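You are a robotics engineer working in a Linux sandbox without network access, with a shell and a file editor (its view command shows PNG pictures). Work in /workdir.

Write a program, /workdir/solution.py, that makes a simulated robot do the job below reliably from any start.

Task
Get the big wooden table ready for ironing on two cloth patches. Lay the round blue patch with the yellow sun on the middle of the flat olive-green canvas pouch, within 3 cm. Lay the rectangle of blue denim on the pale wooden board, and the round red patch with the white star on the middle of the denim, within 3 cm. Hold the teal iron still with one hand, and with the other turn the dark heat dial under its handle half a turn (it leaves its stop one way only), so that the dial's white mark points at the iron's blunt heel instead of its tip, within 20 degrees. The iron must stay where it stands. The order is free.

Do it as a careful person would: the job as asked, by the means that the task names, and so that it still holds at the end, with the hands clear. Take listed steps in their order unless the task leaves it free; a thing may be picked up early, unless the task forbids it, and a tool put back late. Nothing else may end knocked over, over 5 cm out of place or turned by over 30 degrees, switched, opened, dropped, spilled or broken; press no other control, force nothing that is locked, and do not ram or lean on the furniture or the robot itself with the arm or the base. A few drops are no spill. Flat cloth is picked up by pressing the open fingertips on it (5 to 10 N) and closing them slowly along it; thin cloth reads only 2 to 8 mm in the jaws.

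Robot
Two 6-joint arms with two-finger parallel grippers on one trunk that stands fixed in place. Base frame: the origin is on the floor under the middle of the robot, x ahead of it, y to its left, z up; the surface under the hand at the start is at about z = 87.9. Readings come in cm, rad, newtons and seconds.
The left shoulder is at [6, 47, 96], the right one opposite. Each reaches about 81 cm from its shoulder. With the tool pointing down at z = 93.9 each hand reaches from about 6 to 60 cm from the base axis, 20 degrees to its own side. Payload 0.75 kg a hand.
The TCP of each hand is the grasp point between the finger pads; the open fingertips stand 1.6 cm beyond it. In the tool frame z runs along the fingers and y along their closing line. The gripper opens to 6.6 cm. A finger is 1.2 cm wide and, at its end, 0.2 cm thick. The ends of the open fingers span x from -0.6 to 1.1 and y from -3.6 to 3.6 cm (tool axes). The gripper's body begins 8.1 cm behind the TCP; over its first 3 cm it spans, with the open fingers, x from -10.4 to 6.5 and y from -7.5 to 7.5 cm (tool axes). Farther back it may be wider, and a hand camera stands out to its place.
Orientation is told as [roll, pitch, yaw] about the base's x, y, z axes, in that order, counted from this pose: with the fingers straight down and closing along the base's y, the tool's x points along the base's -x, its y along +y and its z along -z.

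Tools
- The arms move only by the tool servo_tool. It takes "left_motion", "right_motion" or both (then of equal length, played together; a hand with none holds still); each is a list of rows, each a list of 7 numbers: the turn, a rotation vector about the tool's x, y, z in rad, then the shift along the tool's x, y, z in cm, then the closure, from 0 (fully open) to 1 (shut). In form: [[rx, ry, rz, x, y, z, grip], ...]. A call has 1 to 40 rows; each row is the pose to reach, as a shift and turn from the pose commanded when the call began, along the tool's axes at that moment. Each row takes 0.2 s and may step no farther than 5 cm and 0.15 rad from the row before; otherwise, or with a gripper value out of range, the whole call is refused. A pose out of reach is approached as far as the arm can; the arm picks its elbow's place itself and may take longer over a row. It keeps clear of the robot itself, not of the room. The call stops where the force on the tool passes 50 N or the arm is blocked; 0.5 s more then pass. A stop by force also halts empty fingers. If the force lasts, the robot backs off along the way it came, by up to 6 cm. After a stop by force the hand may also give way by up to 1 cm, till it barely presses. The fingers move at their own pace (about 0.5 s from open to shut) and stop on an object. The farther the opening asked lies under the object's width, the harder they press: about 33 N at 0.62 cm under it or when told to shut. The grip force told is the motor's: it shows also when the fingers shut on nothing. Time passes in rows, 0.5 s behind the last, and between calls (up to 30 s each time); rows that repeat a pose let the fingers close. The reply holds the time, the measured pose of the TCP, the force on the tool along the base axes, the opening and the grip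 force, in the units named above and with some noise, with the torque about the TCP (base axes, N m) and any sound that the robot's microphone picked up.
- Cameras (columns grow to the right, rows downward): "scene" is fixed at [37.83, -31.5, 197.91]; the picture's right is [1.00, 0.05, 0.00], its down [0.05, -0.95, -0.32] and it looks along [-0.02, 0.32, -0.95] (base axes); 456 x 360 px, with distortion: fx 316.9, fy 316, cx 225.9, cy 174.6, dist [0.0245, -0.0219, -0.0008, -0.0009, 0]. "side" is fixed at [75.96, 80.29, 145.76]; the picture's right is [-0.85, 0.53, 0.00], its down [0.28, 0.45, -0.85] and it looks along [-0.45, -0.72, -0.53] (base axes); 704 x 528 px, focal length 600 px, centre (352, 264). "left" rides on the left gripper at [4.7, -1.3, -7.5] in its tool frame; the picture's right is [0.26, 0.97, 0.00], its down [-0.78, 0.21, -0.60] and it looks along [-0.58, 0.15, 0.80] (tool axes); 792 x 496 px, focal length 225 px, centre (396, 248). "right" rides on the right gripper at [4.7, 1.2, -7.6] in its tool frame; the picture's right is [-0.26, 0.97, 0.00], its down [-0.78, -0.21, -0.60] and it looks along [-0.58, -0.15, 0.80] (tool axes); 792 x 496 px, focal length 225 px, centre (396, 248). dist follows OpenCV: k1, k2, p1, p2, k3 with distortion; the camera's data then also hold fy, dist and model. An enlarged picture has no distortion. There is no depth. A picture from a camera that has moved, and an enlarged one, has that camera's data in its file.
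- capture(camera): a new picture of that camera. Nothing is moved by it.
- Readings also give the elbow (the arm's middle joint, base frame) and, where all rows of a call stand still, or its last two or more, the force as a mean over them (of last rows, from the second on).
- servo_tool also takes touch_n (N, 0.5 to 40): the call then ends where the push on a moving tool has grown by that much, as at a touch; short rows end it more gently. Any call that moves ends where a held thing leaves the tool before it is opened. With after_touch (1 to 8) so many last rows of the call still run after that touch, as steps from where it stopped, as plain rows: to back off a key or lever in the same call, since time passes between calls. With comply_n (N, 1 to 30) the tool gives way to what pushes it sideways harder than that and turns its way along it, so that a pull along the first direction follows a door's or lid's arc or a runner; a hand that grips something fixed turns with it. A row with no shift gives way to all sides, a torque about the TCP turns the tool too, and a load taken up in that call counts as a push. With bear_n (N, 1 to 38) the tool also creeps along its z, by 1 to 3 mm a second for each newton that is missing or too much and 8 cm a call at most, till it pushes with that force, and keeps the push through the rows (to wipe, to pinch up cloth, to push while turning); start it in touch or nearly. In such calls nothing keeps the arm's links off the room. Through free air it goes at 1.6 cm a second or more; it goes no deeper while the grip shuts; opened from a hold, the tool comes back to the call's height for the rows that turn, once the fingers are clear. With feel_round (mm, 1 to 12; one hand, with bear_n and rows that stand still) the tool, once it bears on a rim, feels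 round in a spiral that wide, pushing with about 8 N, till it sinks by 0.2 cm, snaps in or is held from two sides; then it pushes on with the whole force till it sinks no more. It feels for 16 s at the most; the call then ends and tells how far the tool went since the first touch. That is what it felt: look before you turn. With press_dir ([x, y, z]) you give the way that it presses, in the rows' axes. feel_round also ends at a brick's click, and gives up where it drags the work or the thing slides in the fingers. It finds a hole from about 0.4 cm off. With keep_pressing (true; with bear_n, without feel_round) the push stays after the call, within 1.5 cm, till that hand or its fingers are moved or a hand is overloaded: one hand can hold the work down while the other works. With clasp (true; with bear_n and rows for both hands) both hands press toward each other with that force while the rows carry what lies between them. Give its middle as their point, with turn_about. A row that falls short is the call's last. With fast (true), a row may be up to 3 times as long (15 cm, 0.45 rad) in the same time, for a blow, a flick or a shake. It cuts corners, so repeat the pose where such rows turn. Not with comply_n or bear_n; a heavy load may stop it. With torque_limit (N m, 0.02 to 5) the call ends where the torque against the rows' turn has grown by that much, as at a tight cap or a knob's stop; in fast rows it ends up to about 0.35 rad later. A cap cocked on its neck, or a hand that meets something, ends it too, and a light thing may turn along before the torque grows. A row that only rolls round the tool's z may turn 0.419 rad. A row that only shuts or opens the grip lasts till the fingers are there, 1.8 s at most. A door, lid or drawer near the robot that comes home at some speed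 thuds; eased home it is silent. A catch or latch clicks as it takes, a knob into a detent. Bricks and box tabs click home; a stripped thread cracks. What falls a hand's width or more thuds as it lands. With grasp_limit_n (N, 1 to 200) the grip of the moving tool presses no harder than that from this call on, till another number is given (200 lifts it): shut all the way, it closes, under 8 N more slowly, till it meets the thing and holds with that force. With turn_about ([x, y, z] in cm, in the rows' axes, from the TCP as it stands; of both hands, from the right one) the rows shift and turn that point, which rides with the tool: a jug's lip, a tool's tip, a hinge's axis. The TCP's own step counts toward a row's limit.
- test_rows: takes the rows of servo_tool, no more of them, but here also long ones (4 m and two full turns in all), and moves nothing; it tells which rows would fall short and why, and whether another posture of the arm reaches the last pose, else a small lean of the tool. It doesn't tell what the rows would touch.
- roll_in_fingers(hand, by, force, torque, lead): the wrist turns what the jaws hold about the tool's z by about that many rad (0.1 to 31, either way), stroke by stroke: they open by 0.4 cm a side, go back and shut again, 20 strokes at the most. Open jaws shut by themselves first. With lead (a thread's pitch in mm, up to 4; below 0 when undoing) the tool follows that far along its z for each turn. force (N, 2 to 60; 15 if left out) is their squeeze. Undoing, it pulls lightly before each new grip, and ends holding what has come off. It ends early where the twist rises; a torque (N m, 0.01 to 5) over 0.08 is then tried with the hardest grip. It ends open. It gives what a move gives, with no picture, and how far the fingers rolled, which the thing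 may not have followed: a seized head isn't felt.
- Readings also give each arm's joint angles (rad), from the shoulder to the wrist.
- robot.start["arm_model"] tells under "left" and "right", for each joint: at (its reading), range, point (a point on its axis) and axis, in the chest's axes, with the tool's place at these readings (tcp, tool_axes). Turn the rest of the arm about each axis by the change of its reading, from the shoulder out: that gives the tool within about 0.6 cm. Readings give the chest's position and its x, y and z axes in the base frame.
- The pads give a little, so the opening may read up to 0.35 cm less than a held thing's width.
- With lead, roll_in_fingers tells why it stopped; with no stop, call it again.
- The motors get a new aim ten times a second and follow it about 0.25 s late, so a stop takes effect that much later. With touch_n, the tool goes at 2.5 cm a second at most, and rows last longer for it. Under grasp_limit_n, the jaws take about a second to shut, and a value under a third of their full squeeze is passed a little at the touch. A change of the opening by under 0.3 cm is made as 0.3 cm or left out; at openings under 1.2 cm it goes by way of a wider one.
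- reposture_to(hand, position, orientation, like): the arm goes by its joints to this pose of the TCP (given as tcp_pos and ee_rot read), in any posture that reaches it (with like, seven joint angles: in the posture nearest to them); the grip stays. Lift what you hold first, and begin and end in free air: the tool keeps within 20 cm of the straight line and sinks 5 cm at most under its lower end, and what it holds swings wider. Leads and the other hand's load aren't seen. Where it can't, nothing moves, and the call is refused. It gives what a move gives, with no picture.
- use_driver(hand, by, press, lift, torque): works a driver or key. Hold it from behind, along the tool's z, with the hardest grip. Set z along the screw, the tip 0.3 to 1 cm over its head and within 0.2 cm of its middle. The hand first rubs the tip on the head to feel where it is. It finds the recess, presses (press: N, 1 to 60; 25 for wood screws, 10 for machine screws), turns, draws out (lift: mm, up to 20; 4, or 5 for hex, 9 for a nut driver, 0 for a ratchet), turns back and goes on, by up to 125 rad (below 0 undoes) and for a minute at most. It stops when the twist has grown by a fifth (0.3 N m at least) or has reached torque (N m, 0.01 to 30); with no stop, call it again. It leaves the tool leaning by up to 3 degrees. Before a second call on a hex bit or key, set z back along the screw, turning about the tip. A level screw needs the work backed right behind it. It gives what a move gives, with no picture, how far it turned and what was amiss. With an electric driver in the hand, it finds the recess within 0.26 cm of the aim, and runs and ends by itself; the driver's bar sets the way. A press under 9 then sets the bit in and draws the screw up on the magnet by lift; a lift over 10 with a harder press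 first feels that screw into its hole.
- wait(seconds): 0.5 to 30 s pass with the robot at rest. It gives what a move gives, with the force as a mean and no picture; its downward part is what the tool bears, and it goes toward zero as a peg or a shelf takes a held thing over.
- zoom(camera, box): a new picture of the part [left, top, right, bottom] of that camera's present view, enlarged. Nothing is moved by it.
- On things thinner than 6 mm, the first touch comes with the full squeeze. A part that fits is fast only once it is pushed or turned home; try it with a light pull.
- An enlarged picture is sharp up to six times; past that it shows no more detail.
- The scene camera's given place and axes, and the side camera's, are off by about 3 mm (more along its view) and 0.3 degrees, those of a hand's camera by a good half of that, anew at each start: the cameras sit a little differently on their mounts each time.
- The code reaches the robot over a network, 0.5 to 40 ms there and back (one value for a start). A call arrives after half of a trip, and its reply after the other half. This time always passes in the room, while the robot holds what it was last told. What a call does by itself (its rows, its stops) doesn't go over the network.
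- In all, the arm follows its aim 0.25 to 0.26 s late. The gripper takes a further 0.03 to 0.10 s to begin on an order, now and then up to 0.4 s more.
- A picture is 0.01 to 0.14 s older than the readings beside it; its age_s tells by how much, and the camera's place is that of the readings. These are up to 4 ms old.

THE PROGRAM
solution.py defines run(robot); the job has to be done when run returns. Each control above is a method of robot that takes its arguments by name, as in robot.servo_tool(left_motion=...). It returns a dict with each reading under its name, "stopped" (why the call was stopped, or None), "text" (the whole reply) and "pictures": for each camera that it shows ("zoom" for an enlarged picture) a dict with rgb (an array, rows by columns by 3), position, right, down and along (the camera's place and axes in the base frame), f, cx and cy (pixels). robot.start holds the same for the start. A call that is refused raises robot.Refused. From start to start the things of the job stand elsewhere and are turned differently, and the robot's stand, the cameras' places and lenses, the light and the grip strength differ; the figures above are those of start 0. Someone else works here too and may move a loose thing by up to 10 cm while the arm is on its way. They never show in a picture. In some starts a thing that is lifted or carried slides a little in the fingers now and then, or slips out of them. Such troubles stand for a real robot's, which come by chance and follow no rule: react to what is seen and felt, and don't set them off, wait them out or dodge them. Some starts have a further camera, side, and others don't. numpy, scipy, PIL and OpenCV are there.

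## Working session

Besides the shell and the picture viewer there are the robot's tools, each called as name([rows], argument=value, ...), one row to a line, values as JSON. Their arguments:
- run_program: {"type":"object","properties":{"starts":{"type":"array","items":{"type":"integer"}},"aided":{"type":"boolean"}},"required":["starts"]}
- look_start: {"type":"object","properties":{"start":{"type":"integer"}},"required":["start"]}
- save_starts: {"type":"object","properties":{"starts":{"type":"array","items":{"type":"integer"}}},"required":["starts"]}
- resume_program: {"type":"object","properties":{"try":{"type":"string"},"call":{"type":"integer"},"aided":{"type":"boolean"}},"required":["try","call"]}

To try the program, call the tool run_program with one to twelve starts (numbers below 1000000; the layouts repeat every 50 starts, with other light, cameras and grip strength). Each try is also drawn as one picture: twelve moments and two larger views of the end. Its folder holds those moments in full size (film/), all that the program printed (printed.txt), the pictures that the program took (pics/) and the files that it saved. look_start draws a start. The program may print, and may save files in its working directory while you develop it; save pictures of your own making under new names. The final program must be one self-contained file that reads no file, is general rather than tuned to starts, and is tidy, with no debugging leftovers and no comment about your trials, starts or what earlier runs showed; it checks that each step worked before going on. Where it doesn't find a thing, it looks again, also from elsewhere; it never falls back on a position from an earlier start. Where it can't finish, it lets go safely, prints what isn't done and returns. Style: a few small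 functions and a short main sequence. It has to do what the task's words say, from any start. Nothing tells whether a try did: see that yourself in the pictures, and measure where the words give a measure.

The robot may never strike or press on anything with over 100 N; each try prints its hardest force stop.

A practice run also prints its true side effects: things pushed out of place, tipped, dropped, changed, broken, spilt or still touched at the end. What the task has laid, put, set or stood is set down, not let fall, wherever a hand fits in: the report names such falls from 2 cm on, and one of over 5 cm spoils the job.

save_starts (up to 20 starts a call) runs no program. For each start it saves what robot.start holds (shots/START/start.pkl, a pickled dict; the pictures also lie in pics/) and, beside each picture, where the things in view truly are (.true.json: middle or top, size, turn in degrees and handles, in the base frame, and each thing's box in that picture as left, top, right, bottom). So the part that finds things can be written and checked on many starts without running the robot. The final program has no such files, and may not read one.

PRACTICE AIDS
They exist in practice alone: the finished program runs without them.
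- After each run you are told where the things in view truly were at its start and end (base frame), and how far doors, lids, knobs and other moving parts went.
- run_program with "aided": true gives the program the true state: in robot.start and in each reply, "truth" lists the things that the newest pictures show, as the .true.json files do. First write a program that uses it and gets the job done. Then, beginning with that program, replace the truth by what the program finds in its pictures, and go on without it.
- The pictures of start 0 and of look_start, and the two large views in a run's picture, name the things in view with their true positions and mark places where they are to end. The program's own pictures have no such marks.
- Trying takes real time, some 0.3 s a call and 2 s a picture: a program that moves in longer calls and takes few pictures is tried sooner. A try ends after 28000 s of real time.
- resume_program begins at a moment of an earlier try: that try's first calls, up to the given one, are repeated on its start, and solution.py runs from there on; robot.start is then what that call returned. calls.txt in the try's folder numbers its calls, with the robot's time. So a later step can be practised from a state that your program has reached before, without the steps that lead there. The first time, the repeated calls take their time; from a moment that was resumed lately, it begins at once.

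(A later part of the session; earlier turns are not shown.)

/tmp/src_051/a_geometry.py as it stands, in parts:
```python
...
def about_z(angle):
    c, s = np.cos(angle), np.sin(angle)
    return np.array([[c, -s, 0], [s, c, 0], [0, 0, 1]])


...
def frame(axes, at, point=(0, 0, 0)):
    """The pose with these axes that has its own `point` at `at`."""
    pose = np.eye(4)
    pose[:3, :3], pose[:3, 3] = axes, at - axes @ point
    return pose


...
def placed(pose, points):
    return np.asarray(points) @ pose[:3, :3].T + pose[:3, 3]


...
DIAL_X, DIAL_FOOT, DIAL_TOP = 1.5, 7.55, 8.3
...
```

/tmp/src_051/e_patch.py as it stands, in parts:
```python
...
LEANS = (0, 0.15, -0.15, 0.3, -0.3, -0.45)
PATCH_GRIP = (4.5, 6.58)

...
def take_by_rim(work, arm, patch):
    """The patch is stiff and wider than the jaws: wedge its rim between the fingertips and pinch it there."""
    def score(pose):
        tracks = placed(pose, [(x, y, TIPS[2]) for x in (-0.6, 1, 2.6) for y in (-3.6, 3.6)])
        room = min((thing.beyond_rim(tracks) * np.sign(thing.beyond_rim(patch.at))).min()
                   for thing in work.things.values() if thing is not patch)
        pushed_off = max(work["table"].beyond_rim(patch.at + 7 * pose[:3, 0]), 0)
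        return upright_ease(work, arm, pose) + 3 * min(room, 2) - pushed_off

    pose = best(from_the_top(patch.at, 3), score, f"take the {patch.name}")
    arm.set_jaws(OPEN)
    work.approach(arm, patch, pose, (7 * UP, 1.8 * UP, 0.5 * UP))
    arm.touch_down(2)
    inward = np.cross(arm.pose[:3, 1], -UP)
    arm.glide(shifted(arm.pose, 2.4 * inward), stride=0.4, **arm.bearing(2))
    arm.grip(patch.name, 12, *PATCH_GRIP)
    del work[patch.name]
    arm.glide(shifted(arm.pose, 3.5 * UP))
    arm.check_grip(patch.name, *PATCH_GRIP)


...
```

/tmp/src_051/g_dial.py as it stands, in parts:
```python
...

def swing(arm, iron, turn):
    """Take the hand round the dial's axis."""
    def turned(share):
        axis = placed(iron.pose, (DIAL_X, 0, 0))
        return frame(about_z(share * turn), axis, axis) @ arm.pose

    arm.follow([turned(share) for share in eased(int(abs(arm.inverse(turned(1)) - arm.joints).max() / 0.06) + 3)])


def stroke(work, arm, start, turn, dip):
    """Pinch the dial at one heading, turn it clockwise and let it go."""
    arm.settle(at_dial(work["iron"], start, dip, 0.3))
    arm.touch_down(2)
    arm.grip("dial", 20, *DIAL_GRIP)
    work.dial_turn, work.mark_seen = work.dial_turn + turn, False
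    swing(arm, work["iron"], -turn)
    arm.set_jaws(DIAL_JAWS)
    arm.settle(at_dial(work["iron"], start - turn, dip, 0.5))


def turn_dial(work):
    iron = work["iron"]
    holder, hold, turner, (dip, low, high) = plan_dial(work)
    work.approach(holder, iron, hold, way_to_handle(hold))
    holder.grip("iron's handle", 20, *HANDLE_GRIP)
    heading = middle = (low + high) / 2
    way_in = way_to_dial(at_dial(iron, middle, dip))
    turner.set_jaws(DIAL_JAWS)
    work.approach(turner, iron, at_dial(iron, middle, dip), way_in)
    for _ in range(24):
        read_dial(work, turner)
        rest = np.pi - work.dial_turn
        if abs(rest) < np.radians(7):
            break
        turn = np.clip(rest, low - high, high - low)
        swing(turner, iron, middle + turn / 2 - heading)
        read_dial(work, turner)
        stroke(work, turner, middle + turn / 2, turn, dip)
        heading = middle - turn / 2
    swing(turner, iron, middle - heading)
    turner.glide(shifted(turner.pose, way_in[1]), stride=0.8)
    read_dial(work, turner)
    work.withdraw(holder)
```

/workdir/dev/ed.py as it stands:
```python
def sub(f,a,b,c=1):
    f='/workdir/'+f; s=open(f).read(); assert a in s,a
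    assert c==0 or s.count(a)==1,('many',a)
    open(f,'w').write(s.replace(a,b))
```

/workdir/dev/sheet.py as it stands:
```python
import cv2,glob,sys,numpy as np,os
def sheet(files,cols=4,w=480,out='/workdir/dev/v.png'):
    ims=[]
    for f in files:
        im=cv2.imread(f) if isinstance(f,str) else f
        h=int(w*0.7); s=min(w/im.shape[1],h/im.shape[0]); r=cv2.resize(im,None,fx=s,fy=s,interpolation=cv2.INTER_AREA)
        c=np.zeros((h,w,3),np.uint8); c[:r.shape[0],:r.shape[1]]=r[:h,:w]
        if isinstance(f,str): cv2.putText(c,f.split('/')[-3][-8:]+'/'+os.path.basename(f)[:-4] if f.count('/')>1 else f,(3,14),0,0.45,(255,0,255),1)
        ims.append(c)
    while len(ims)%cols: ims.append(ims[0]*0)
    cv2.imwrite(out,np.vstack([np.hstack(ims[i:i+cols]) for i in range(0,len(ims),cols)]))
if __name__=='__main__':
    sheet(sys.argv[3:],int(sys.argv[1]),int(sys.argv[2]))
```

```bash
cd /workdir && python3 - <<'E'
import sys; sys.path.insert(0,'dev')
from ed import sub
f='src/g_dial.py'
sub(f,'''def swing(arm, iron, turn):
    """Take the hand round the dial's axis."""
    def turned(share):
        axis = placed(iron.pose, (DIAL_X, 0, 0))
        return frame(about_z(share * turn), axis, axis) @ arm.pose
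''','''def swing(arm, iron, turn, shift=0.0):
    """Take the hand round the dial's axis, and along a shift."""
    def turned(share):
        axis = placed(iron.pose, (DIAL_X, 0, 0))
        return frame(about_z(share * turn), axis + share * shift, axis) @ arm.pose
''')
sub(f,'''def stroke(work, arm, start, turn, dip):
    """Pinch the dial at one heading, turn it clockwise and let it go."""
''','''def stroke(work, arm, start, turn, dip, creep):
    """Pinch the dial at one heading, turn it clockwise while working against the iron's creep, and let it go."""
''')
sub(f,'''    swing(arm, work["iron"], -turn)
''','''    swing(arm, work["iron"], -turn, np.clip(-creep, -0.25, 0.25))
''')
sub(f,'''    for _ in range(24):
''','''    place = iron.at
    for _ in range(24):
''')
sub(f,'''turn, dip)
        heading''','''turn, dip, iron.at - place)
        heading''')
f='src/e_patch.py'
sub(f,'PATCH_GRIP = (4.5, 6.58)','PATCH_GRIP = (5.4, 6.58)')
sub(f,'for x in (-0.6, 1, 2.6)','for x in (-0.6, 1.4, 3.4)')
sub(f,'patch.at + 7 * pose','patch.at + 8 * pose')
sub(f,'2.4 * inward','3.2 * inward')
E
dev/mk m6
```

```text
1363 solution.py
```

run_program(starts=[0,3,24,26,28,13,18,19,25,71,73,57], aided=true)

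```text
start 0: the program ran to its end; ended at 817 s after 444 calls; force stops 0; side effects: sanded board was pushed out of place; picture: runs/052_start0/film.png
truly, at the start (base frame, cm): iron-on patch middle [38.1, 28.9, 88.1], turned -131.0 degrees; stiff canvas pouch middle [48.2, 42.4, 88.9], turned -15.0 degrees; stiffened denim cuff middle [27.9, -36.7, 88.1], turned 171.0 degrees; sanded sign board middle [45.9, -24.2, 88.9], turned -96.0 degrees; sew-on patch middle [33.8, -7.6, 88.1], turned 72.0 degrees; iron middle [44.6, 13.6, 95.5], turned 172.0 degrees; iron heat dial middle [43.1, 13.8, 95.8], turned to 0.0 degrees (shut 0.0, open 270.0); yarn core middle [57.6, -47.5, 90.4], turned -96.0 degrees; thread cone middle [58.9, -54.7, 93.7], turned -146.0 degrees; yarn core middle [58.2, -41.5, 90.4], turned -96.0 degrees; yarn core middle [58.8, -35.6, 90.4], turned -96.0 degrees; thread cone middle [64.5, 10.1, 93.7], turned 108.0 degrees
truly, at the end (base frame, cm): iron-on patch middle [49.0, 42.4, 90.1], turned -109.0 degrees; stiff canvas pouch middle [48.2, 42.4, 88.9], turned -15.0 degrees; stiffened denim cuff middle [49.7, -18.8, 90.1], turned -89.0 degrees; sanded sign board middle [49.7, -18.8, 88.9], turned -101.0 degrees; sew-on patch middle [49.5, -18.9, 90.4], turned 44.0 degrees; iron middle [44.7, 13.8, 95.5], turned 171.0 degrees; iron heat dial middle [43.3, 14.0, 95.8], turned to 180.0 degrees (shut 0.0, open 270.0); thread cone middle [58.9, -54.7, 93.7], turned -146.0 degrees
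truly, parts that move: iron heat dial turns from 0 (shut) to 270 (open) degrees: 0 at the start, 0 to 180.1 on the way, 180 at the end; yarn winder crank turns from 0 (shut) to 360 (open) degrees: 0 at the start, 0 to 0 on the way, 0 at the end; yarn winder spindle turns from 0 (shut) to 360 (open) degrees: 0 at the start, 0 to 0 on the way, 0 at the end
Setback: the denim is not where it was.
Setback: the right hand did not get where it was sent.
Setback: the right hand did not get where it was sent.
Setback: the right arm was stopped: it fell short.
The table is ready for ironing.

start 3: the program ran to its end; ended at 662 s after 362 calls; force stops 0; side effects: none; picture: runs/052_start3/film.png
truly, at the start (base frame, cm): iron-on patch middle [46.1, 27.6, 87.2], turned -58.0 degrees; stiff canvas pouch middle [59.3, 35.0, 88.1], turned -91.0 degrees; stiffened denim cuff middle [42.2, -32.6, 87.2], turned -89.0 degrees; sanded sign board middle [56.9, -31.6, 88.1], turned -96.0 degrees; sew-on patch middle [44.7, -18.6, 87.2], turned -105.0 degrees; iron middle [53.6, 2.8, 94.6], turned -145.0 degrees; iron heat dial middle [52.4, 2.0, 95.0], turned to 0.0 degrees (shut 0.0, open 270.0)
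truly, at the end (base frame, cm): iron-on patch middle [59.2, 35.2, 89.2], turned 7.0 degrees; stiff canvas pouch middle [59.3, 35.0, 88.1], turned -91.0 degrees; stiffened denim cuff middle [56.7, -31.7, 89.2], turned -68.0 degrees; sanded sign board middle [56.9, -31.6, 88.1], turned -96.0 degrees; sew-on patch middle [56.7, -32.2, 89.5], turned -117.0 degrees; iron middle [53.7, 2.7, 94.6], turned -148.0 degrees; iron heat dial middle [52.5, 1.9, 95.0], turned to 180.2 degrees (shut 0.0, open 270.0)
truly, parts that move: iron heat dial turns from 0 (shut) to 270 (open) degrees: 0 at the start, 0 to 180.5 on the way, 180.2 at the end
Setback: the right hand did not get where it was sent.
The table is ready for ironing.

start 24: the program ran to its end; ended at 509 s after 280 calls; force stops 0; side effects: none; picture: runs/052_start24/film.png
truly, at the start (base frame, cm): iron-on patch middle [37.6, 26.3, 87.7], turned 64.0 degrees; stiff canvas pouch middle [57.3, 35.6, 88.5], turned -74.0 degrees; stiffened denim cuff middle [40.3, -38.6, 87.7], turned -121.0 degrees; sanded sign board middle [61.4, -25.7, 88.5], turned -88.0 degrees; sew-on patch middle [44.5, -15.4, 87.7], turned -171.0 degrees; iron middle [58.7, 4.8, 95.1], turned 90.0 degrees; iron heat dial middle [58.7, 6.3, 95.4], turned to 0.0 degrees (shut 0.0, open 270.0)
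truly, at the end (base frame, cm): iron-on patch middle [57.6, 35.8, 89.7], turned 17.0 degrees; stiff canvas pouch middle [57.3, 35.6, 88.5], turned -74.0 degrees; stiffened denim cuff middle [61.7, -25.7, 89.7], turned -91.0 degrees; sanded sign board middle [61.4, -25.7, 88.5], turned -88.0 degrees; sew-on patch middle [61.8, -25.9, 90.0], turned 165.0 degrees; iron middle [59.7, 4.4, 95.1], turned 83.0 degrees; iron heat dial middle [59.8, 5.9, 95.4], turned to 180.2 degrees (shut 0.0, open 270.0)
truly, parts that move: iron heat dial turns from 0 (shut) to 270 (open) degrees: 0 at the start, 0 to 180.5 on the way, 180.2 at the end; yarn winder crank turns from 0 (shut) to 360 (open) degrees: 0 at the start, 0 to 0 on the way, 0 at the end
The table is ready for ironing.

start 26: the program ran to its end; ended at 488 s after 254 calls; force stops 0; side effects: none; picture: runs/052_start26/film.png
truly, at the start (base frame, cm): iron-on patch middle [31.8, 42.0, 88.2], turned 132.0 degrees; stiff canvas pouch middle [47.3, 38.8, 89.1], turned 77.0 degrees; stiffened denim cuff middle [30.2, -19.7, 88.2], turned -10.0 degrees; sanded sign board middle [45.3, -17.8, 89.1], turned 93.0 degrees; sew-on patch middle [33.5, -8.9, 88.2], turned 6.0 degrees; iron middle [39.3, 8.9, 95.6], turned 147.0 degrees; iron heat dial middle [38.0, 9.7, 96.0], turned to 0.0 degrees (shut 0.0, open 270.0); thread cone middle [61.3, -46.6, 93.8], turned -143.0 degrees; yarn core middle [59.5, -39.5, 90.6], turned -92.0 degrees; yarn core middle [59.8, -33.5, 90.6], turned -92.0 degrees; thread cone middle [62.9, 18.4, 93.8], turned 112.0 degrees; thread cone middle [62.5, 9.4, 93.8], turned 24.0 degrees; yarn core middle [60.0, -27.5, 90.6], turned -92.0 degrees; wound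 bobbin middle [62.3, 27.8, 89.0], turned -92.0 degrees
truly, at the end (base frame, cm): iron-on patch middle [48.7, 38.5, 90.2], turned 130.0 degrees; stiff canvas pouch middle [47.3, 38.8, 89.1], turned 77.0 degrees; stiffened denim cuff middle [45.9, -17.5, 90.2], turned -1.0 degrees; sanded sign board middle [45.3, -17.8, 89.1], turned 93.0 degrees; sew-on patch middle [46.4, -17.8, 90.5], turned -28.0 degrees; iron middle [38.9, 9.0, 95.6], turned 148.0 degrees; iron heat dial middle [37.7, 9.8, 96.0], turned to 180.1 degrees (shut 0.0, open 270.0)
truly, parts that move: iron heat dial turns from 0 (shut) to 270 (open) degrees: 0 at the start, 0 to 180.2 on the way, 180.1 at the end; yarn winder crank turns from 0 (shut) to 360 (open) degrees: 0 at the start, 0 to 0 on the way, 0 at the end; arbor press ram slides from 0 (shut) to 61 (open) mm: -0 at the start, -0 to -0 on the way, -0 at the end
The table is ready for ironing.

start 28: the program ran to its end; ended at 474 s after 254 calls; force stops 0; side effects: none; picture: runs/052_start28/film.png
truly, at the start (base frame, cm): iron-on patch middle [43.4, 31.4, 88.0], turned -26.0 degrees; stiff canvas pouch middle [55.9, 33.8, 88.8], turned -97.0 degrees; stiffened denim cuff middle [31.8, -31.4, 88.0], turned -17.0 degrees; sanded sign board middle [47.8, -28.2, 88.8], turned 92.0 degrees; sew-on patch middle [33.6, -13.1, 88.0], turned 93.0 degrees; iron middle [44.4, 12.8, 95.4], turned 0.0 degrees; iron heat dial middle [45.9, 12.8, 95.7], turned to 0.0 degrees (shut 0.0, open 270.0); yarn core middle [60.7, -48.6, 90.3], turned -96.0 degrees; thread cone middle [62.0, -55.7, 93.6], turned -146.0 degrees; yarn core middle [61.4, -42.6, 90.3], turned -96.0 degrees; yarn core middle [62.0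, -36.6, 90.3], turned -96.0 degrees
truly, at the end (base frame, cm): iron-on patch middle [55.9, 33.8, 90.0], turned -30.0 degrees; stiff canvas pouch middle [56.0, 33.9, 88.8], turned -97.0 degrees; stiffened denim cuff middle [48.5, -28.0, 90.0], turned -1.0 degrees; sanded sign board middle [47.8, -28.2, 88.8], turned 92.0 degrees; sew-on patch middle [48.6, -28.5, 90.3], turned 55.0 degrees; iron middle [44.3, 12.9, 95.4], turned 0.0 degrees; iron heat dial middle [45.8, 13.0, 95.7], turned to 180.1 degrees (shut 0.0, open 270.0)
truly, parts that move: iron heat dial turns from 0 (shut) to 270 (open) degrees: 0 at the start, 0 to 182.5 on the way, 180.1 at the end; yarn winder crank turns from 0 (shut) to 360 (open) degrees: 0 at the start, 0 to 0 on the way, 0 at the end; yarn winder spindle turns from 0 (shut) to 360 (open) degrees: 0 at the start, 0 to 0 on the way, 0 at the end
The table is ready for ironing.

start 13: the program ran to its end; ended at 529 s after 273 calls; force stops 0; side effects: none; picture: runs/052_start13/film.png
truly, at the start (base frame, cm): iron-on patch middle [37.5, 35.1, 87.6], turned 41.0 degrees; stiff canvas pouch middle [54.9, 42.7, 88.5], turned -74.0 degrees; stiffened denim cuff middle [36.8, -44.8, 87.6], turned 80.0 degrees; sanded sign board middle [49.1, -26.7, 88.5], turned 65.0 degrees; sew-on patch middle [33.1, -22.6, 87.6], turned -37.0 degrees; iron middle [54.9, 5.2, 95.1], turned -103.0 degrees; iron heat dial middle [54.6, 3.8, 95.4], turned to 0.0 degrees (shut 0.0, open 270.0)
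truly, at the end (base frame, cm): iron-on patch middle [56.6, 42.8, 89.6], turned 54.0 degrees; stiff canvas pouch middle [54.9, 42.7, 88.5], turned -74.0 degrees; stiffened denim cuff middle [48.9, -26.8, 89.6], turned 132.0 degrees; sanded sign board middle [49.1, -26.7, 88.5], turned 65.0 degrees; sew-on patch middle [49.4, -26.9, 89.9], turned -59.0 degrees; iron middle [55.0, 4.7, 95.1], turned -101.0 degrees; iron heat dial middle [54.7, 3.3, 95.4], turned to 180.1 degrees (shut 0.0, open 270.0)
truly, parts that move: iron heat dial turns from 0 (shut) to 270 (open) degrees: 0 at the start, 0 to 180.2 on the way, 180.1 at the end; yarn winder crank turns from 0 (shut) to 360 (open) degrees: 0 at the start, 0 to 0 on the way, 0 at the end; yarn winder spindle turns from 0 (shut) to 360 (open) degrees: 0 at the start, 0 to 0 on the way, 0 at the end; arbor press ram slides from 0 (shut) to 61 (open) mm: -0 at the start, -0 to -0 on the way, -0 at the end
The table is ready for ironing.

start 18: the program ran to its end; ended at 469 s after 247 calls; force stops 0; side effects: none; picture: runs/052_start18/film.png
truly, at the start (base frame, cm): iron-on patch middle [33.4, 42.4, 87.8], turned -160.0 degrees; stiff canvas pouch middle [46.4, 56.8, 88.6], turned -6.0 degrees; stiffened denim cuff middle [33.8, -28.4, 87.8], turned 103.0 degrees; sanded sign board middle [49.7, -13.7, 88.6], turned -91.0 degrees; sew-on patch middle [34.5, -7.6, 87.8], turned -79.0 degrees; iron middle [40.5, 18.6, 95.2], turned -162.0 degrees; iron heat dial middle [39.1, 18.1, 95.5], turned to 0.0 degrees (shut 0.0, open 270.0); thread cone middle [65.1, -43.0, 93.4], turned -142.0 degrees; yarn core middle [63.2, -36.0, 90.1], turned -91.0 degrees
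truly, at the end (base frame, cm): iron-on patch middle [47.8, 57.1, 89.8], turned -140.0 degrees; stiff canvas pouch middle [46.4, 56.8, 88.6], turned -6.0 degrees; stiffened denim cuff middle [48.9, -14.2, 89.8], turned 129.0 degrees; sanded sign board middle [49.7, -13.7, 88.6], turned -91.0 degrees; sew-on patch middle [49.0, -14.6, 90.1], turned -87.0 degrees; iron middle [40.5, 18.9, 95.2], turned -161.0 degrees; iron heat dial middle [39.1, 18.4, 95.5], turned to 179.7 degrees (shut 0.0, open 270.0)
truly, parts that move: iron heat dial turns from 0 (shut) to 270 (open) degrees: 0 at the start, 0 to 181.9 on the way, 179.7 at the end; yarn winder crank turns from 0 (shut) to 360 (open) degrees: 0 at the start, 0 to 0 on the way, 0 at the end; yarn winder spindle turns from 0 (shut) to 360 (open) degrees: 0 at the start, 0 to 0 on the way, 0 at the end
The table is ready for ironing.

start 19: the program ran to its end; ended at 560 s after 329 calls; force stops 0; side effects: none; picture: runs/052_start19/film.png
truly, at the start (base frame, cm): iron-on patch middle [38.9, 47.8, 87.7], turned -143.0 degrees; stiff canvas pouch middle [47.4, 35.2, 88.6], turned -174.0 degrees; stiffened denim cuff middle [36.7, -26.7, 87.7], turned -16.0 degrees; sanded sign board middle [51.1, -21.7, 88.6], turned -91.0 degrees; sew-on patch middle [34.1, -12.3, 87.7], turned 93.0 degrees; iron middle [43.8, 6.5, 95.1], turned -40.0 degrees; iron heat dial middle [44.9, 5.6, 95.5], turned to 0.0 degrees (shut 0.0, open 270.0); yarn core middle [64.9, -43.9, 90.1], turned -91.0 degrees; thread cone middle [66.8, -50.9, 93.3], turned -141.0 degrees; thread cone middle [66.4, 14.1, 93.3], turned 113.0 degrees; yarn core middle [65.0, -37.9, 90.1], turned -91.0 degrees
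truly, at the end (base frame, cm): iron-on patch middle [47.7, 35.1, 89.7], turned -169.0 degrees; stiff canvas pouch middle [47.4, 35.2, 88.6], turned -174.0 degrees; stiffened denim cuff middle [51.1, -21.8, 89.7], turned 0.0 degrees; sanded sign board middle [51.1, -21.7, 88.6], turned -91.0 degrees; sew-on patch middle [51.5, -21.8, 90.0], turned 64.0 degrees; iron middle [44.2, 6.8, 95.1], turned -45.0 degrees; iron heat dial middle [45.2, 5.7, 95.5], turned to 179.7 degrees (shut 0.0, open 270.0)
truly, parts that move: iron heat dial turns from 0 (shut) to 270 (open) degrees: 0 at the start, 0 to 179.7 on the way, 179.7 at the end; bobbin winder power switch turns from 0 (shut) to 90 (open) degrees: 0 at the start, 0 to 0 on the way, 0 at the end; yarn winder crank turns from 0 (shut) to 360 (open) degrees: 0 at the start, 0 to 0 on the way, 0 at the end; yarn winder spindle turns from 0 (shut) to 360 (open) degrees: 0 at the start, 0 to 0 on the way, 0 at the end
The table is ready for ironing.

start 25: the program ran to its end; ended at 603 s after 315 calls; force stops 0; side effects: none; picture: runs/052_start25/film.png
truly, at the start (base frame, cm): iron-on patch middle [36.1, 32.0, 88.8], turned 63.0 degrees; stiff canvas pouch middle [47.6, 39.0, 89.6], turned 87.0 degrees; stiffened denim cuff middle [38.4, -38.4, 88.8], turned -87.0 degrees; sanded sign board middle [53.4, -25.8, 89.6], turned 98.0 degrees; sew-on patch middle [33.3, -15.8, 88.8], turned 132.0 degrees; iron middle [44.4, 5.1, 96.2], turned 20.0 degrees; iron heat dial middle [45.8, 5.6, 96.5], turned to 0.0 degrees (shut 0.0, open 270.0)
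truly, at the end (base frame, cm): iron-on patch middle [50.3, 39.3, 90.8], turned 69.0 degrees; stiff canvas pouch middle [50.2, 39.7, 89.6], turned 99.0 degrees; stiffened denim cuff middle [53.6, -26.2, 90.8], turned -47.0 degrees; sanded sign board middle [53.4, -25.8, 89.6], turned 98.0 degrees; sew-on patch middle [54.3, -26.2, 91.1], turned 100.0 degrees; iron middle [44.2, 5.9, 96.2], turned 22.0 degrees; iron heat dial middle [45.6, 6.5, 96.5], turned to 179.8 degrees (shut 0.0, open 270.0)
truly, parts that move: iron heat dial turns from 0 (shut) to 270 (open) degrees: 0 at the start, 0 to 179.8 on the way, 179.8 at the end; yarn winder crank turns from 0 (shut) to 360 (open) degrees: 0 at the start, 0 to 0 on the way, 0 at the end; bobbin winder start button slides from 0 (shut) to 4 (open) mm: -0 at the start, -0 to -0 on the way, -0 at the end; yarn winder spindle turns from 0 (shut) to 360 (open) degrees: 0 at the start, 0 to 0 on the way, 0 at the end
Setback: the left arm was stopped: stopped in row 1 (left hand): the held thing left the tool; the commanded pose is now the measured one.
Setback: the denim is not where it was.
The table is ready for ironing.

start 71: the program ran to its end; ended at 907 s after 599 calls; force stops 0; side effects: patch on the floor; patch was dropped, not set down; picture: runs/052_start71/film.png
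truly, at the start (base frame, cm): iron-on patch middle [33.2, 32.2, 88.5], turned -98.0 degrees; stiff canvas pouch middle [46.3, 38.9, 89.4], turned 103.0 degrees; stiffened denim cuff middle [39.3, -36.7, 88.5], turned 17.0 degrees; sanded sign board middle [53.9, -22.8, 89.4], turned -85.0 degrees; sew-on patch middle [36.3, -20.1, 88.5], turned -23.0 degrees; iron middle [44.4, 12.7, 95.9], turned -157.0 degrees; iron heat dial middle [43.0, 12.1, 96.3], turned to 0.0 degrees (shut 0.0, open 270.0); thread cone middle [65.6, 14.4, 94.1], turned 119.0 degrees
truly, at the end (base frame, cm): 
truly, parts that move: iron heat dial turns from 0 (shut) to 270 (open) degrees: 0 at the start, 0 to 180 on the way, 180 at the end; yarn winder crank turns from 0 (shut) to 360 (open) degrees: 0 at the start, 0 to 0 on the way, 0 at the end
Setback: the right hand did not get where it was sent.
Setback: the red patch is nowhere to be seen.
Setback: the red patch is nowhere to be seen.
Setback: the red patch is nowhere to be seen.
Setback: the red patch is nowhere to be seen.
Setback: there is no room or reach to slide the red patch.
Setback: the red patch is nowhere to be seen.
Setback: the red patch is nowhere to be seen.
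Setback: the red patch is nowhere to be seen.
Setback: the red patch is nowhere to be seen.
Not done: red patch.

start 73: the program ran to its end; ended at 525 s after 260 calls; force stops 0; side effects: none; picture: runs/052_start73/film.png
truly, at the start (base frame, cm): iron-on patch middle [37.8, 31.8, 88.0], turned -146.0 degrees; stiff canvas pouch middle [46.8, 44.1, 88.8], turned -177.0 degrees; stiffened denim cuff middle [39.1, -37.1, 88.0], turned 173.0 degrees; sanded sign board middle [52.9, -27.9, 88.8], turned 89.0 degrees; sew-on patch middle [36.1, -16.3, 88.0], turned 142.0 degrees; iron middle [41.1, 9.4, 95.4], turned 79.0 degrees; iron heat dial middle [41.4, 10.8, 95.7], turned to 0.0 degrees (shut 0.0, open 270.0)
truly, at the end (base frame, cm): iron-on patch middle [46.6, 44.6, 90.0], turned -118.0 degrees; stiff canvas pouch middle [46.8, 44.1, 88.8], turned -177.0 degrees; stiffened denim cuff middle [53.3, -27.6, 90.0], turned 178.0 degrees; sanded sign board middle [52.9, -27.9, 88.8], turned 89.0 degrees; sew-on patch middle [54.0, -27.8, 90.3], turned 98.0 degrees; iron middle [41.0, 9.1, 95.4], turned 78.0 degrees; iron heat dial middle [41.3, 10.6, 95.7], turned to 179.8 degrees (shut 0.0, open 270.0)
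truly, parts that move: iron heat dial turns from 0 (shut) to 270 (open) degrees: 0 at the start, 0 to 185.5 on the way, 179.8 at the end; yarn winder crank turns from 0 (shut) to 360 (open) degrees: 0 at the start, 0 to 0 on the way, 0 at the end
The table is ready for ironing.

start 57: the program ran to its end; ended at 507 s after 272 calls; force stops 0; side effects: none; picture: runs/052_start57/film.png
truly, at the start (base frame, cm): iron-on patch middle [38.2, 34.4, 88.4], turned 110.0 degrees; stiff canvas pouch middle [55.4, 36.1, 89.3], turned -94.0 degrees; stiffened denim cuff middle [34.4, -29.4, 88.4], turned -85.0 degrees; sanded sign board middle [51.0, -21.8, 89.3], turned -94.0 degrees; sew-on patch middle [38.0, -10.3, 88.4], turned -78.0 degrees; iron middle [44.7, 13.5, 95.9], turned -15.0 degrees; iron heat dial middle [46.1, 13.1, 96.2], turned to 0.0 degrees (shut 0.0, open 270.0); thread cone middle [64.8, -51.9, 94.0], turned -145.0 degrees; yarn core middle [63.4, -44.7, 90.8], turned -94.0 degrees; yarn core middle [63.8, -38.8, 90.8], turned -94.0 degrees
truly, at the end (base frame, cm): iron-on patch middle [56.0, 35.9, 90.4], turned 155.0 degrees; stiff canvas pouch middle [55.4, 36.1, 89.3], turned -94.0 degrees; stiffened denim cuff middle [51.2, -22.1, 90.4], turned -48.0 degrees; sanded sign board middle [51.1, -21.8, 89.3], turned -94.0 degrees; sew-on patch middle [51.4, -22.5, 90.7], turned -108.0 degrees; iron middle [44.8, 13.4, 95.9], turned -15.0 degrees; iron heat dial middle [46.2, 13.1, 96.2], turned to 179.9 degrees (shut 0.0, open 270.0)
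truly, parts that move: iron heat dial turns from 0 (shut) to 270 (open) degrees: 0 at the start, 0 to 179.9 on the way, 179.9 at the end; yarn winder crank turns from 0 (shut) to 360 (open) degrees: 0 at the start, 0 to 0 on the way, 0 at the end; yarn winder spindle turns from 0 (shut) to 360 (open) degrees: 0 at the start, 0 to 0 on the way, 0 at the end; arbor press ram slides from 0 (shut) to 61 (open) mm: -0 at the start, -0 to -0 on the way, -0 at the end
Setback: the blue patch is not where it was.
The table is ready for ironing.
```

```bash
cd /workdir && dev/sm 052_start0; dev/sm 052_start3;  dev/sm 052_start25; dev/sm 052_start71 | head -8; W=220 dev/lg 052_start71 | grep -B42 -A8 -m1 SETBACK
```

```text
== 052_start0_*
== 052_start3_*
== 052_start25_*
== 052_start71_*
192 345.3 r glide 16 [-19.6 -3.9 6.6 1. ] [49.42,-22.45,99.74] gap 0.18 24.5  err [-0. -0.1 0.1] [ -3 -4 -1 22 -4 -17]
 look 64 [0.1 0. 0. ] [ 0. -0.1 0. ] board m0.96 s0.20 at [ 53.6 -23.4] 94 d0.2 true [53.9,-22.8,89.4] yaw -85.0 
194 347.5 r glide 3 [0.1 2.1 0.7 1. ] [49.24,-22.29,98.3] gap 0.18 24.6  err [0.1 0.1 0.2] [ 0 -3 0 -12 -5 3]
195 348.4 r glide 2 [0.1 0.3 0.1 1. ] [49.07,-22.41,97.83] gap 0.18 24.6  err [-0.1 -0.1 -0.3] [ 0 3 0 8 4 -6]
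196 349.4 r glide 2 [-0.1 -1.6 -0.9 1. ] [49.19,-22.31,98.01] gap 0.18 25.0  err [ 0. 0.1 -0.1] [ 2 3 0 -10 3 12]
197 352.5 r set_jaws 12 [ 0. -0. -0. 0.] [49.08,-22.22,97.94] gap 6.55 0.1 
198 353.8 r glide 4 [-0. 4.2 1.7 0. ] [48.39,-22.34,95.47] gap 6.55 0.1  err [ 0.1 -0. 0.4] [ 0 -5 -4 4 7 -2]
199 354.8 r glide 2 [-0. 0.4 0.2 0. ] [48.31,-22.3,95.03] gap 6.55 0.1  err [ 0. 0. -0.] [ 2 2 2 -15 4 18]
200 363.3 r glide 40 [ 3.5 0.8 -0.5 0. ] [47.09,-25.86,93.19] gap 6.55 0.1 
201 364.8 r glide 5 [ 0. -0.1 -0.2 0. ] [47.08,-25.99,93.07] gap 6.55 0.2  err [-0.1 0. -0.2] [ -4 5 -2 17 2 -17]
202 367.4 r glide 10 [-0.2 0.1 -5.3 0. ] [45.33,-26.0,97.59] gap 6.55 0.0  err [ 0. 0. -0.2] [ 0 7 -4 0 5 3] err [-0.2 -0.8 -1. ] [-82 18 19 63 -11 -67]
SURVEY 0.3 0.6 17.6 176 PUT den [-0.4 -0.5] [4.4 6.9 4. ] 1.22
212 383.2 r set_jaws 1 [-0. -0. 0. 0.8] [21.58,-65.47,115.01] gap 1.5 0.0 
213 392.4 r travel 40 [20.5 42.3 17.2 0.8] [38.33,-22.42,97.07] gap 1.5 0.0 
214 393.9 r travel 5 [-1.9 0.6 0.6 0.8] [37.3,-20.61,96.31] gap 1.5 0.0  err [ 0.3 -0.5 -0.9] [ 9 21 2 -46 2 24]
 look 71 [0. 0.1 0.8] [-1.5 0.1 -0.5] red patch m0.74 s0.74 at [ 35.8 -20.4] -4 d0.5 true [36.3,-20.1,88.5] yaw -23.0 |tab 1.0 0.3 |iro 0.7 0.3 |boa 0.9 0.4 |den 1.0 0.7
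216 396.3 r glide 6 [-1.2 1. 4.6 0.8] [36.38,-19.78,91.93] gap 1.5 0.1  err [-0.3 -0. -0.1] [ 1 0 4 7 5 -3]
217 397.3 r glide 2 [ 0. -0.8 -0.6 0.8] [36.72,-19.96,91.94] gap 1.5 0.0  err [ 0.1 -0.2 -0.1] [-3 2 2 -2 -1 -5]
218 398.2 r glide 2 [-0.4 0.1 -0.9 0.8] [36.61,-19.72,91.97] gap 1.5 0.0  err [-0. 0. -0.1] [ 1 2 2 -1 -3 6]
 look 72 [-0.3 -0. 0. ] [-0.2 -0.3 -0.3] red patch m0.83 s0.73 at [ 35.8 -20.3] -4 d0.1 true [36.3,-20.1,88.5] yaw -23.0 |tab 0.9 0.4 |iro 0.7 0.2 |boa 0.9 0.2 |den 1.0 0.3
220 400.2 r glide 3 [0.3 0.3 3.1 0.8] [36.91,-19.45,90.34] gap 1.5 0.2  err [-0. 0.1 0.2] [ 3 -3 -1 -1 0 5]
221 401.1 r glide 2 [0.2 0. 0.2 0.8] [36.94,-19.47,90.3] gap 1.5 0.6  err [-0. 0.2 0.2] [ 0 -3 -1 9 -1 -3]
222 402.0 r glide 2 [0.3 0. 0.2 0.8] [36.98,-19.5,90.29] gap 1.52 0.9  err [0. 0.1 0.2] [ 1 -3 -1 0 -1 -6]
223 404.6 r touch_down 10 [0. 0. 0. 0.8] [36.98,-19.5,90.29] gap 1.5 0.5 
 look 73 [-0.2 -0. -0.2] [-0.2 -0.7 -0.1] red patch m0.77 s0.71 at [ 35.9 -20.5] -4 d0.2 true [36.3,-20.2,88.5] yaw -22.0 |tab 0.9 0.4 |boa 1.0 0.3 |den 1.0 0.2
225 406.6 r glide 4 [-0.4 1.8 -0.1 0.8] [35.95,-19.95,90.28] gap 1.36 0.0  err [ 0.7 -0. 0. ] [ -6 11 -17 -13 0 -2]
 look 74 [-0.1 -0. -0.1] [ 0. -0. -0.2] red patch m0.79 s0.69 at [ 34.9 -20.8] -3 d0.0 true [35.4,-20.6,88.5] yaw -23.0 |tab 0.7 0.4 |boa 0.9 0.2 |den 1.0 0.2
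227 408.5 r glide 3 [-0.2 0.8 -0. 0.8] [35.2,-20.19,90.29] gap 1.38 0.0  err [ 0.1 -0.3 -0.1] [-5 2 0 -2 4 -1]
 look 75 [-0.1 0.1 0.1] [ 0.2 -0.1 -0.1] red patch m0.79 s0.71 at [ 34. -21.1] -0 d0.1 true [34.6,-20.9,88.5] yaw -24.0 |tab 0.7 0.5 |boa 1.0 0.2 |den 1.0 0.1
229 410.8 r lift_off 5 [-0.2 -0.7 -7.4 0.8] [34.89,-19.88,96.21] gap 1.5 0.1  err [-0.7 0. -0.2] [ 9 -2 10 8 9 4]
 look 76 [0.4 0.2 0.3] [-0.1 0.5 0.2] red patch m0.77 s1.00 at [ 33.7 -21. ] -0 d0.4 true [34.3,-20.9,88.5] yaw -24.0 |tab 0.6 0.4 |iro 0.6 0.4 |boa 1.0 0.5 |den 0.9 0.5
231 412.8 r set_jaws 1 [-0. -0. 0. 0.] [34.89,-19.88,96.23] gap 6.6 0.0 
232 421.6 r travel 40 [-1.7 8.9 0.8 0. ] [26.11,-20.8,94.35] gap 6.6 0.0 
233 423.8 r travel 8 [-0.5 0.2 -0.7 0. ] [25.43,-20.31,94.66] gap 6.6 0.0  err [ 0. -0. 0.4] [ 7 5 -10 0 29 0]
 look 77 [-0.3 0.1 -0.7] [-1.3 2.3 0.5] red patch m0.97 s1.00 at [ 34.2 -21.1] 0 d0.5 true [34.3,-20.9,88.5] yaw -24.0 |tab 0.6 0.7 |iro 0.7 1.0 |boa 0.7 0.9 |den 1.0 1.0
235 426.5 r glide 8 [0.2 4.1 6.3 0. ] [28.2,-20.34,88.71] gap 6.6 0.0  err [-0. 0.3 0.2] [ 3 -2 -4 -4 2 10]
236 427.5 r glide 2 [0.4 0.3 0.1 0. ] [28.15,-20.65,88.47] gap 6.6 0.0  err [-0. -0.1 -0. ] [0 0 2 0 0 1]
 look 78 [-0.1 -0.1 -0. ] [-0. 0.5 0.2] red patch m0.85 s1.00 at [ 34.5 -21. ] -0 d0.3 true [34.3,-20.9,88.5] yaw -24.0 |tab 0.6 0.7 |iro 0.6 1.0 |boa 0.7 0.8 |den 1.0 1.0
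238 430.0 r glide 7 [-0.5 -3.6 4.1 0. ] [32.91,-20.56,88.47] gap 6.58 0.0  err [-0.4 -0. -0.2] [ 8 -2 7 6 -2 -15]
239 430.9 r glide 2 [ 0.1 -0.4 0.2 0. ] [32.95,-20.57,88.47] gap 6.6 0.2  err [-0.3 -0. -0.1] [ 6 -2 5 5 -2 -13]
240 431.9 r glide 2 [ 0. -0.3 0.2 0. ] [32.98,-20.62,88.45] gap 6.6 0.2  err [-0.3 -0.1 -0.1] [ 6 0 3 10 1 -6]
241 433.4 r glide 5 [ 0.2 -4.1 -2.4 0. ] [33.0,-20.71,90.24] gap 6.6 0.7  err [-0.3 -0.1 -2.1] [ 0 50 5 1 -22 52]
SETBACK the right hand did not get where it was sent
242 435.9 r glide 10 [-0.3 -0.1 -7.1 0. ] [28.48,-20.64,96.52] gap 6.6 0.0 heard=thud err [ 1.1 -0.1 2. ] [-17 -34 -5 -48 24 2] err [-0.2 -0.7 -1.5] [-59 34 24 38 0 -42]
259 464.8 l travel 40 [ 23.2 -35.5 3.1 0. ] [31.13,23.03,111.22] gap 6.6 0.1  err [ 0.3 -0.6 -0.5] [-17 29 -18 16 4 -14]
 look 92 [ 0.1 -0.1 0.2] [-0.1 0.7 0.5] table m0.99 s0.58 at [30.6 -0. ] 5 d0.0 true - |iro 0.8 0.7 |pou 1.0 0.6 |red 0.0 0.2 |blu 1.0 0.7 err [-0.4 -0.3 -0.4] [ 10 -18 26 -5 -7 12]
270 485.0 r travel 39 [22.7 37.3 1.8 0. ] [32.11,-23.37,111.09] gap 6.6 0.1  err [ 0.2 0.3 -1. ] [ 25 24 3 -41 0 19]
 look 101 [ 0.8 -0.1 -0. ] [-2.1 -0.6 -1.4] table m0.99 s0.52 at [30.5 -0. ] 5 d0.1 true - |boa 1.0 0.8 |red 0.0 0.8 |den 1.0 1.0 err [-0.3 0.2 -0.2] [-6 -9 15 2 0 -2]
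SURVEY 0.3 0.6 inf 176 red patch 
SETBACK the red patch is nowhere to be seen
295 511.0 l travel 39 [ 22.5 -35.5 1.1 0. ] [31.12,23.35,111.06] gap 6.6 0.0  err [ 0.2 -0.3 -0.6] [-11 20 -2 15 1 -14]awk: fatal: cannot open file `/workdir/runs/052_start0_*/log.txt' for reading: No such file or directory
awk: fatal: cannot open file `/workdir/runs/052_start3_*/log.txt' for reading: No such file or directory
awk: fatal: cannot open file `/workdir/runs/052_start25_*/log.txt' for reading: No such file or directory
awk: fatal: cannot open file `/workdir/runs/052_start71_*/log.txt' for reading: No such file or directory
```

```bash
cd /workdir && python3 dev/sheet.py 2 792 runs/052_start71/fit07{5,6,7,8}.jpg; grep -A0 "^2[34][0-9] " runs/052_start71/log.txt | sed -n 6,12p | cut -c1-200; dev/sm 052 | head -60
```

```text
--
236 427.5 r glide<settle<take_by_faces 2 [0.4 0.3 0.1 0. ] [28.15, -20.65, 88.47] F [-0.7, 3.4, 6.0] gap 6.6 0.0 
--
238 430.0 r glide<settle<take_by_faces 7 [-0.5 -3.6  4.1  0. ] [32.91, -20.56, 88.47] F [-22.9, -16.0, 12.0] gap 6.58 0.0 
--
239 430.9 r glide<settle<take_by_faces 2 [ 0.1 -0.4  0.2  0. ] [32.95, -20.57, 88.47] F [-29.7, -25.6, 17.5] gap 6.6 0.2 
--
== 052_start0
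4 16.6 21.8 29.6 0 ? 
128 16.6 21.8 29.6 178  
156 0.8 21.8 29.6 178  PUT blu [ 0.8 -0.2] [] 1.57
169 SETBACK the denim is not where it was
173 0.8 25.8 38.0 178  
213 SETBACK the right hand did not get where it was sent
243 0.8 37.6 47.9 178  
252 SETBACK the right hand did not get where it was sent
282 0.8 37.4 47.7 178  
304 SETBACK the right arm was stopped: it fell short
307 0.8 3.4 17.3 178  
329 0.8 2.7 17.6 178  
353 0.8 0.1 19.4 178  
437 0.8 0.1 0.2 178  PUT red [-0.1 -0.2] [1.1 3.6 0.2] 1.2
== 052_start13
5 18.9 21.7 22.3 0 ? 
126 18.9 21.7 22.3 180  
154 1.7 21.7 22.3 180  PUT blu [1.7 0.1] [] 1.57
219 1.7 0.3 16.3 180  PUT den [-0.2 -0.1] [4.  6.5 3.7] 1.2
266 1.7 0.3 0.5 180  PUT red [0.5 0. ] [1.9 3.6 0.7] 1.22
== 052_start18
4 19.2 21.6 20.8 0 ? 
122 19.2 21.7 20.7 176  
148 1.4 21.7 20.7 176  PUT blu [1.4 0.3] [] 1.57
192 1.5 1.0 15.8 176  PUT den [-0.8 -0.5] [4.4 6.9 4. ] 1.21
240 1.5 1.0 0.4 176  PUT red [ 0.2 -0.4] [1.8 3.6 0.6] 1.21
== 052_start19
4 15.2 15.2 14.5 0 ? 
201 15.2 15.2 14.5 182  
228 0.4 15.2 14.5 182  PUT blu [0.3 0.1] [] 1.56
275 0.4 0.1 19.4 182  PUT den [-0.  -0.1] [1.7 4.3 1. ] 1.21
322 0.4 0.1 0.4 182  PUT red [0.4 0.2] [1.5 3.6 0.5] 1.21
== 052_start24
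4 21.5 24.5 23.3 0 ? 
141 21.5 24.5 23.3 180  
169 0.4 24.5 23.3 180  PUT blu [-0.2  0.3] [] 1.56
220 0.5 0.4 19.8 180  PUT den [ 0.3 -0. ] [3.  5.5 2.4] 1.2
273 0.4 0.4 0.2 180  PUT red [ 0.1 -0.2] [1.6 3.6 0.5] 1.21
== 052_start25
4 13.4 19.5 23.2 0 ? 
128 13.4 19.5 23.2 180  
145 SETBACK the left arm was stopped: stopped in row 1 (left hand): the held thing left the tool; the commanded pose is now the measured one
150 11.0 19.5 23.2 180  
178 0.4 19.5 23.2 180  PUT blu [0.1 0.4] [] 1.57
191 SETBACK the denim is not where it was
195 0.4 22.6 28.5 180  
244 0.4 0.5 22.8 180  PUT den [ 0.1 -0.4] [4.1 6.6 3.8] 1.2
308 0.4 0.6 0.7 180  PUT red [0.6 0.3] [1.9 3.6 0.7] 1.21
== 052_start26
4 15.7 15.2 11.2 0 ? 
123 15.7 15.2 11.2 176  
152 1.5 15.2 11.2 176  PUT blu [1.4 0.5] [] 1.56
198 1.5 0.7 15.0 176  PUT den [0.6 0.3] [1.7 4.3 1. ] 1.2
247 1.5 0.7 0.6 176  PUT red [ 0.6 -0. ] [1.7 3.6 0.6] 1.21
== 052_start28
4 12.7 16.3 18.4 0 ? 
123 12.7 16.3 18.4 184  
152 0.1 16.3 18.4 184  PUT blu [ 0.1 -0. ] [] 1.56
198 0.1 0.7 20.9 184  PUT den [0.6 0.3] [1.7 4.3 1. ] 1.2
```

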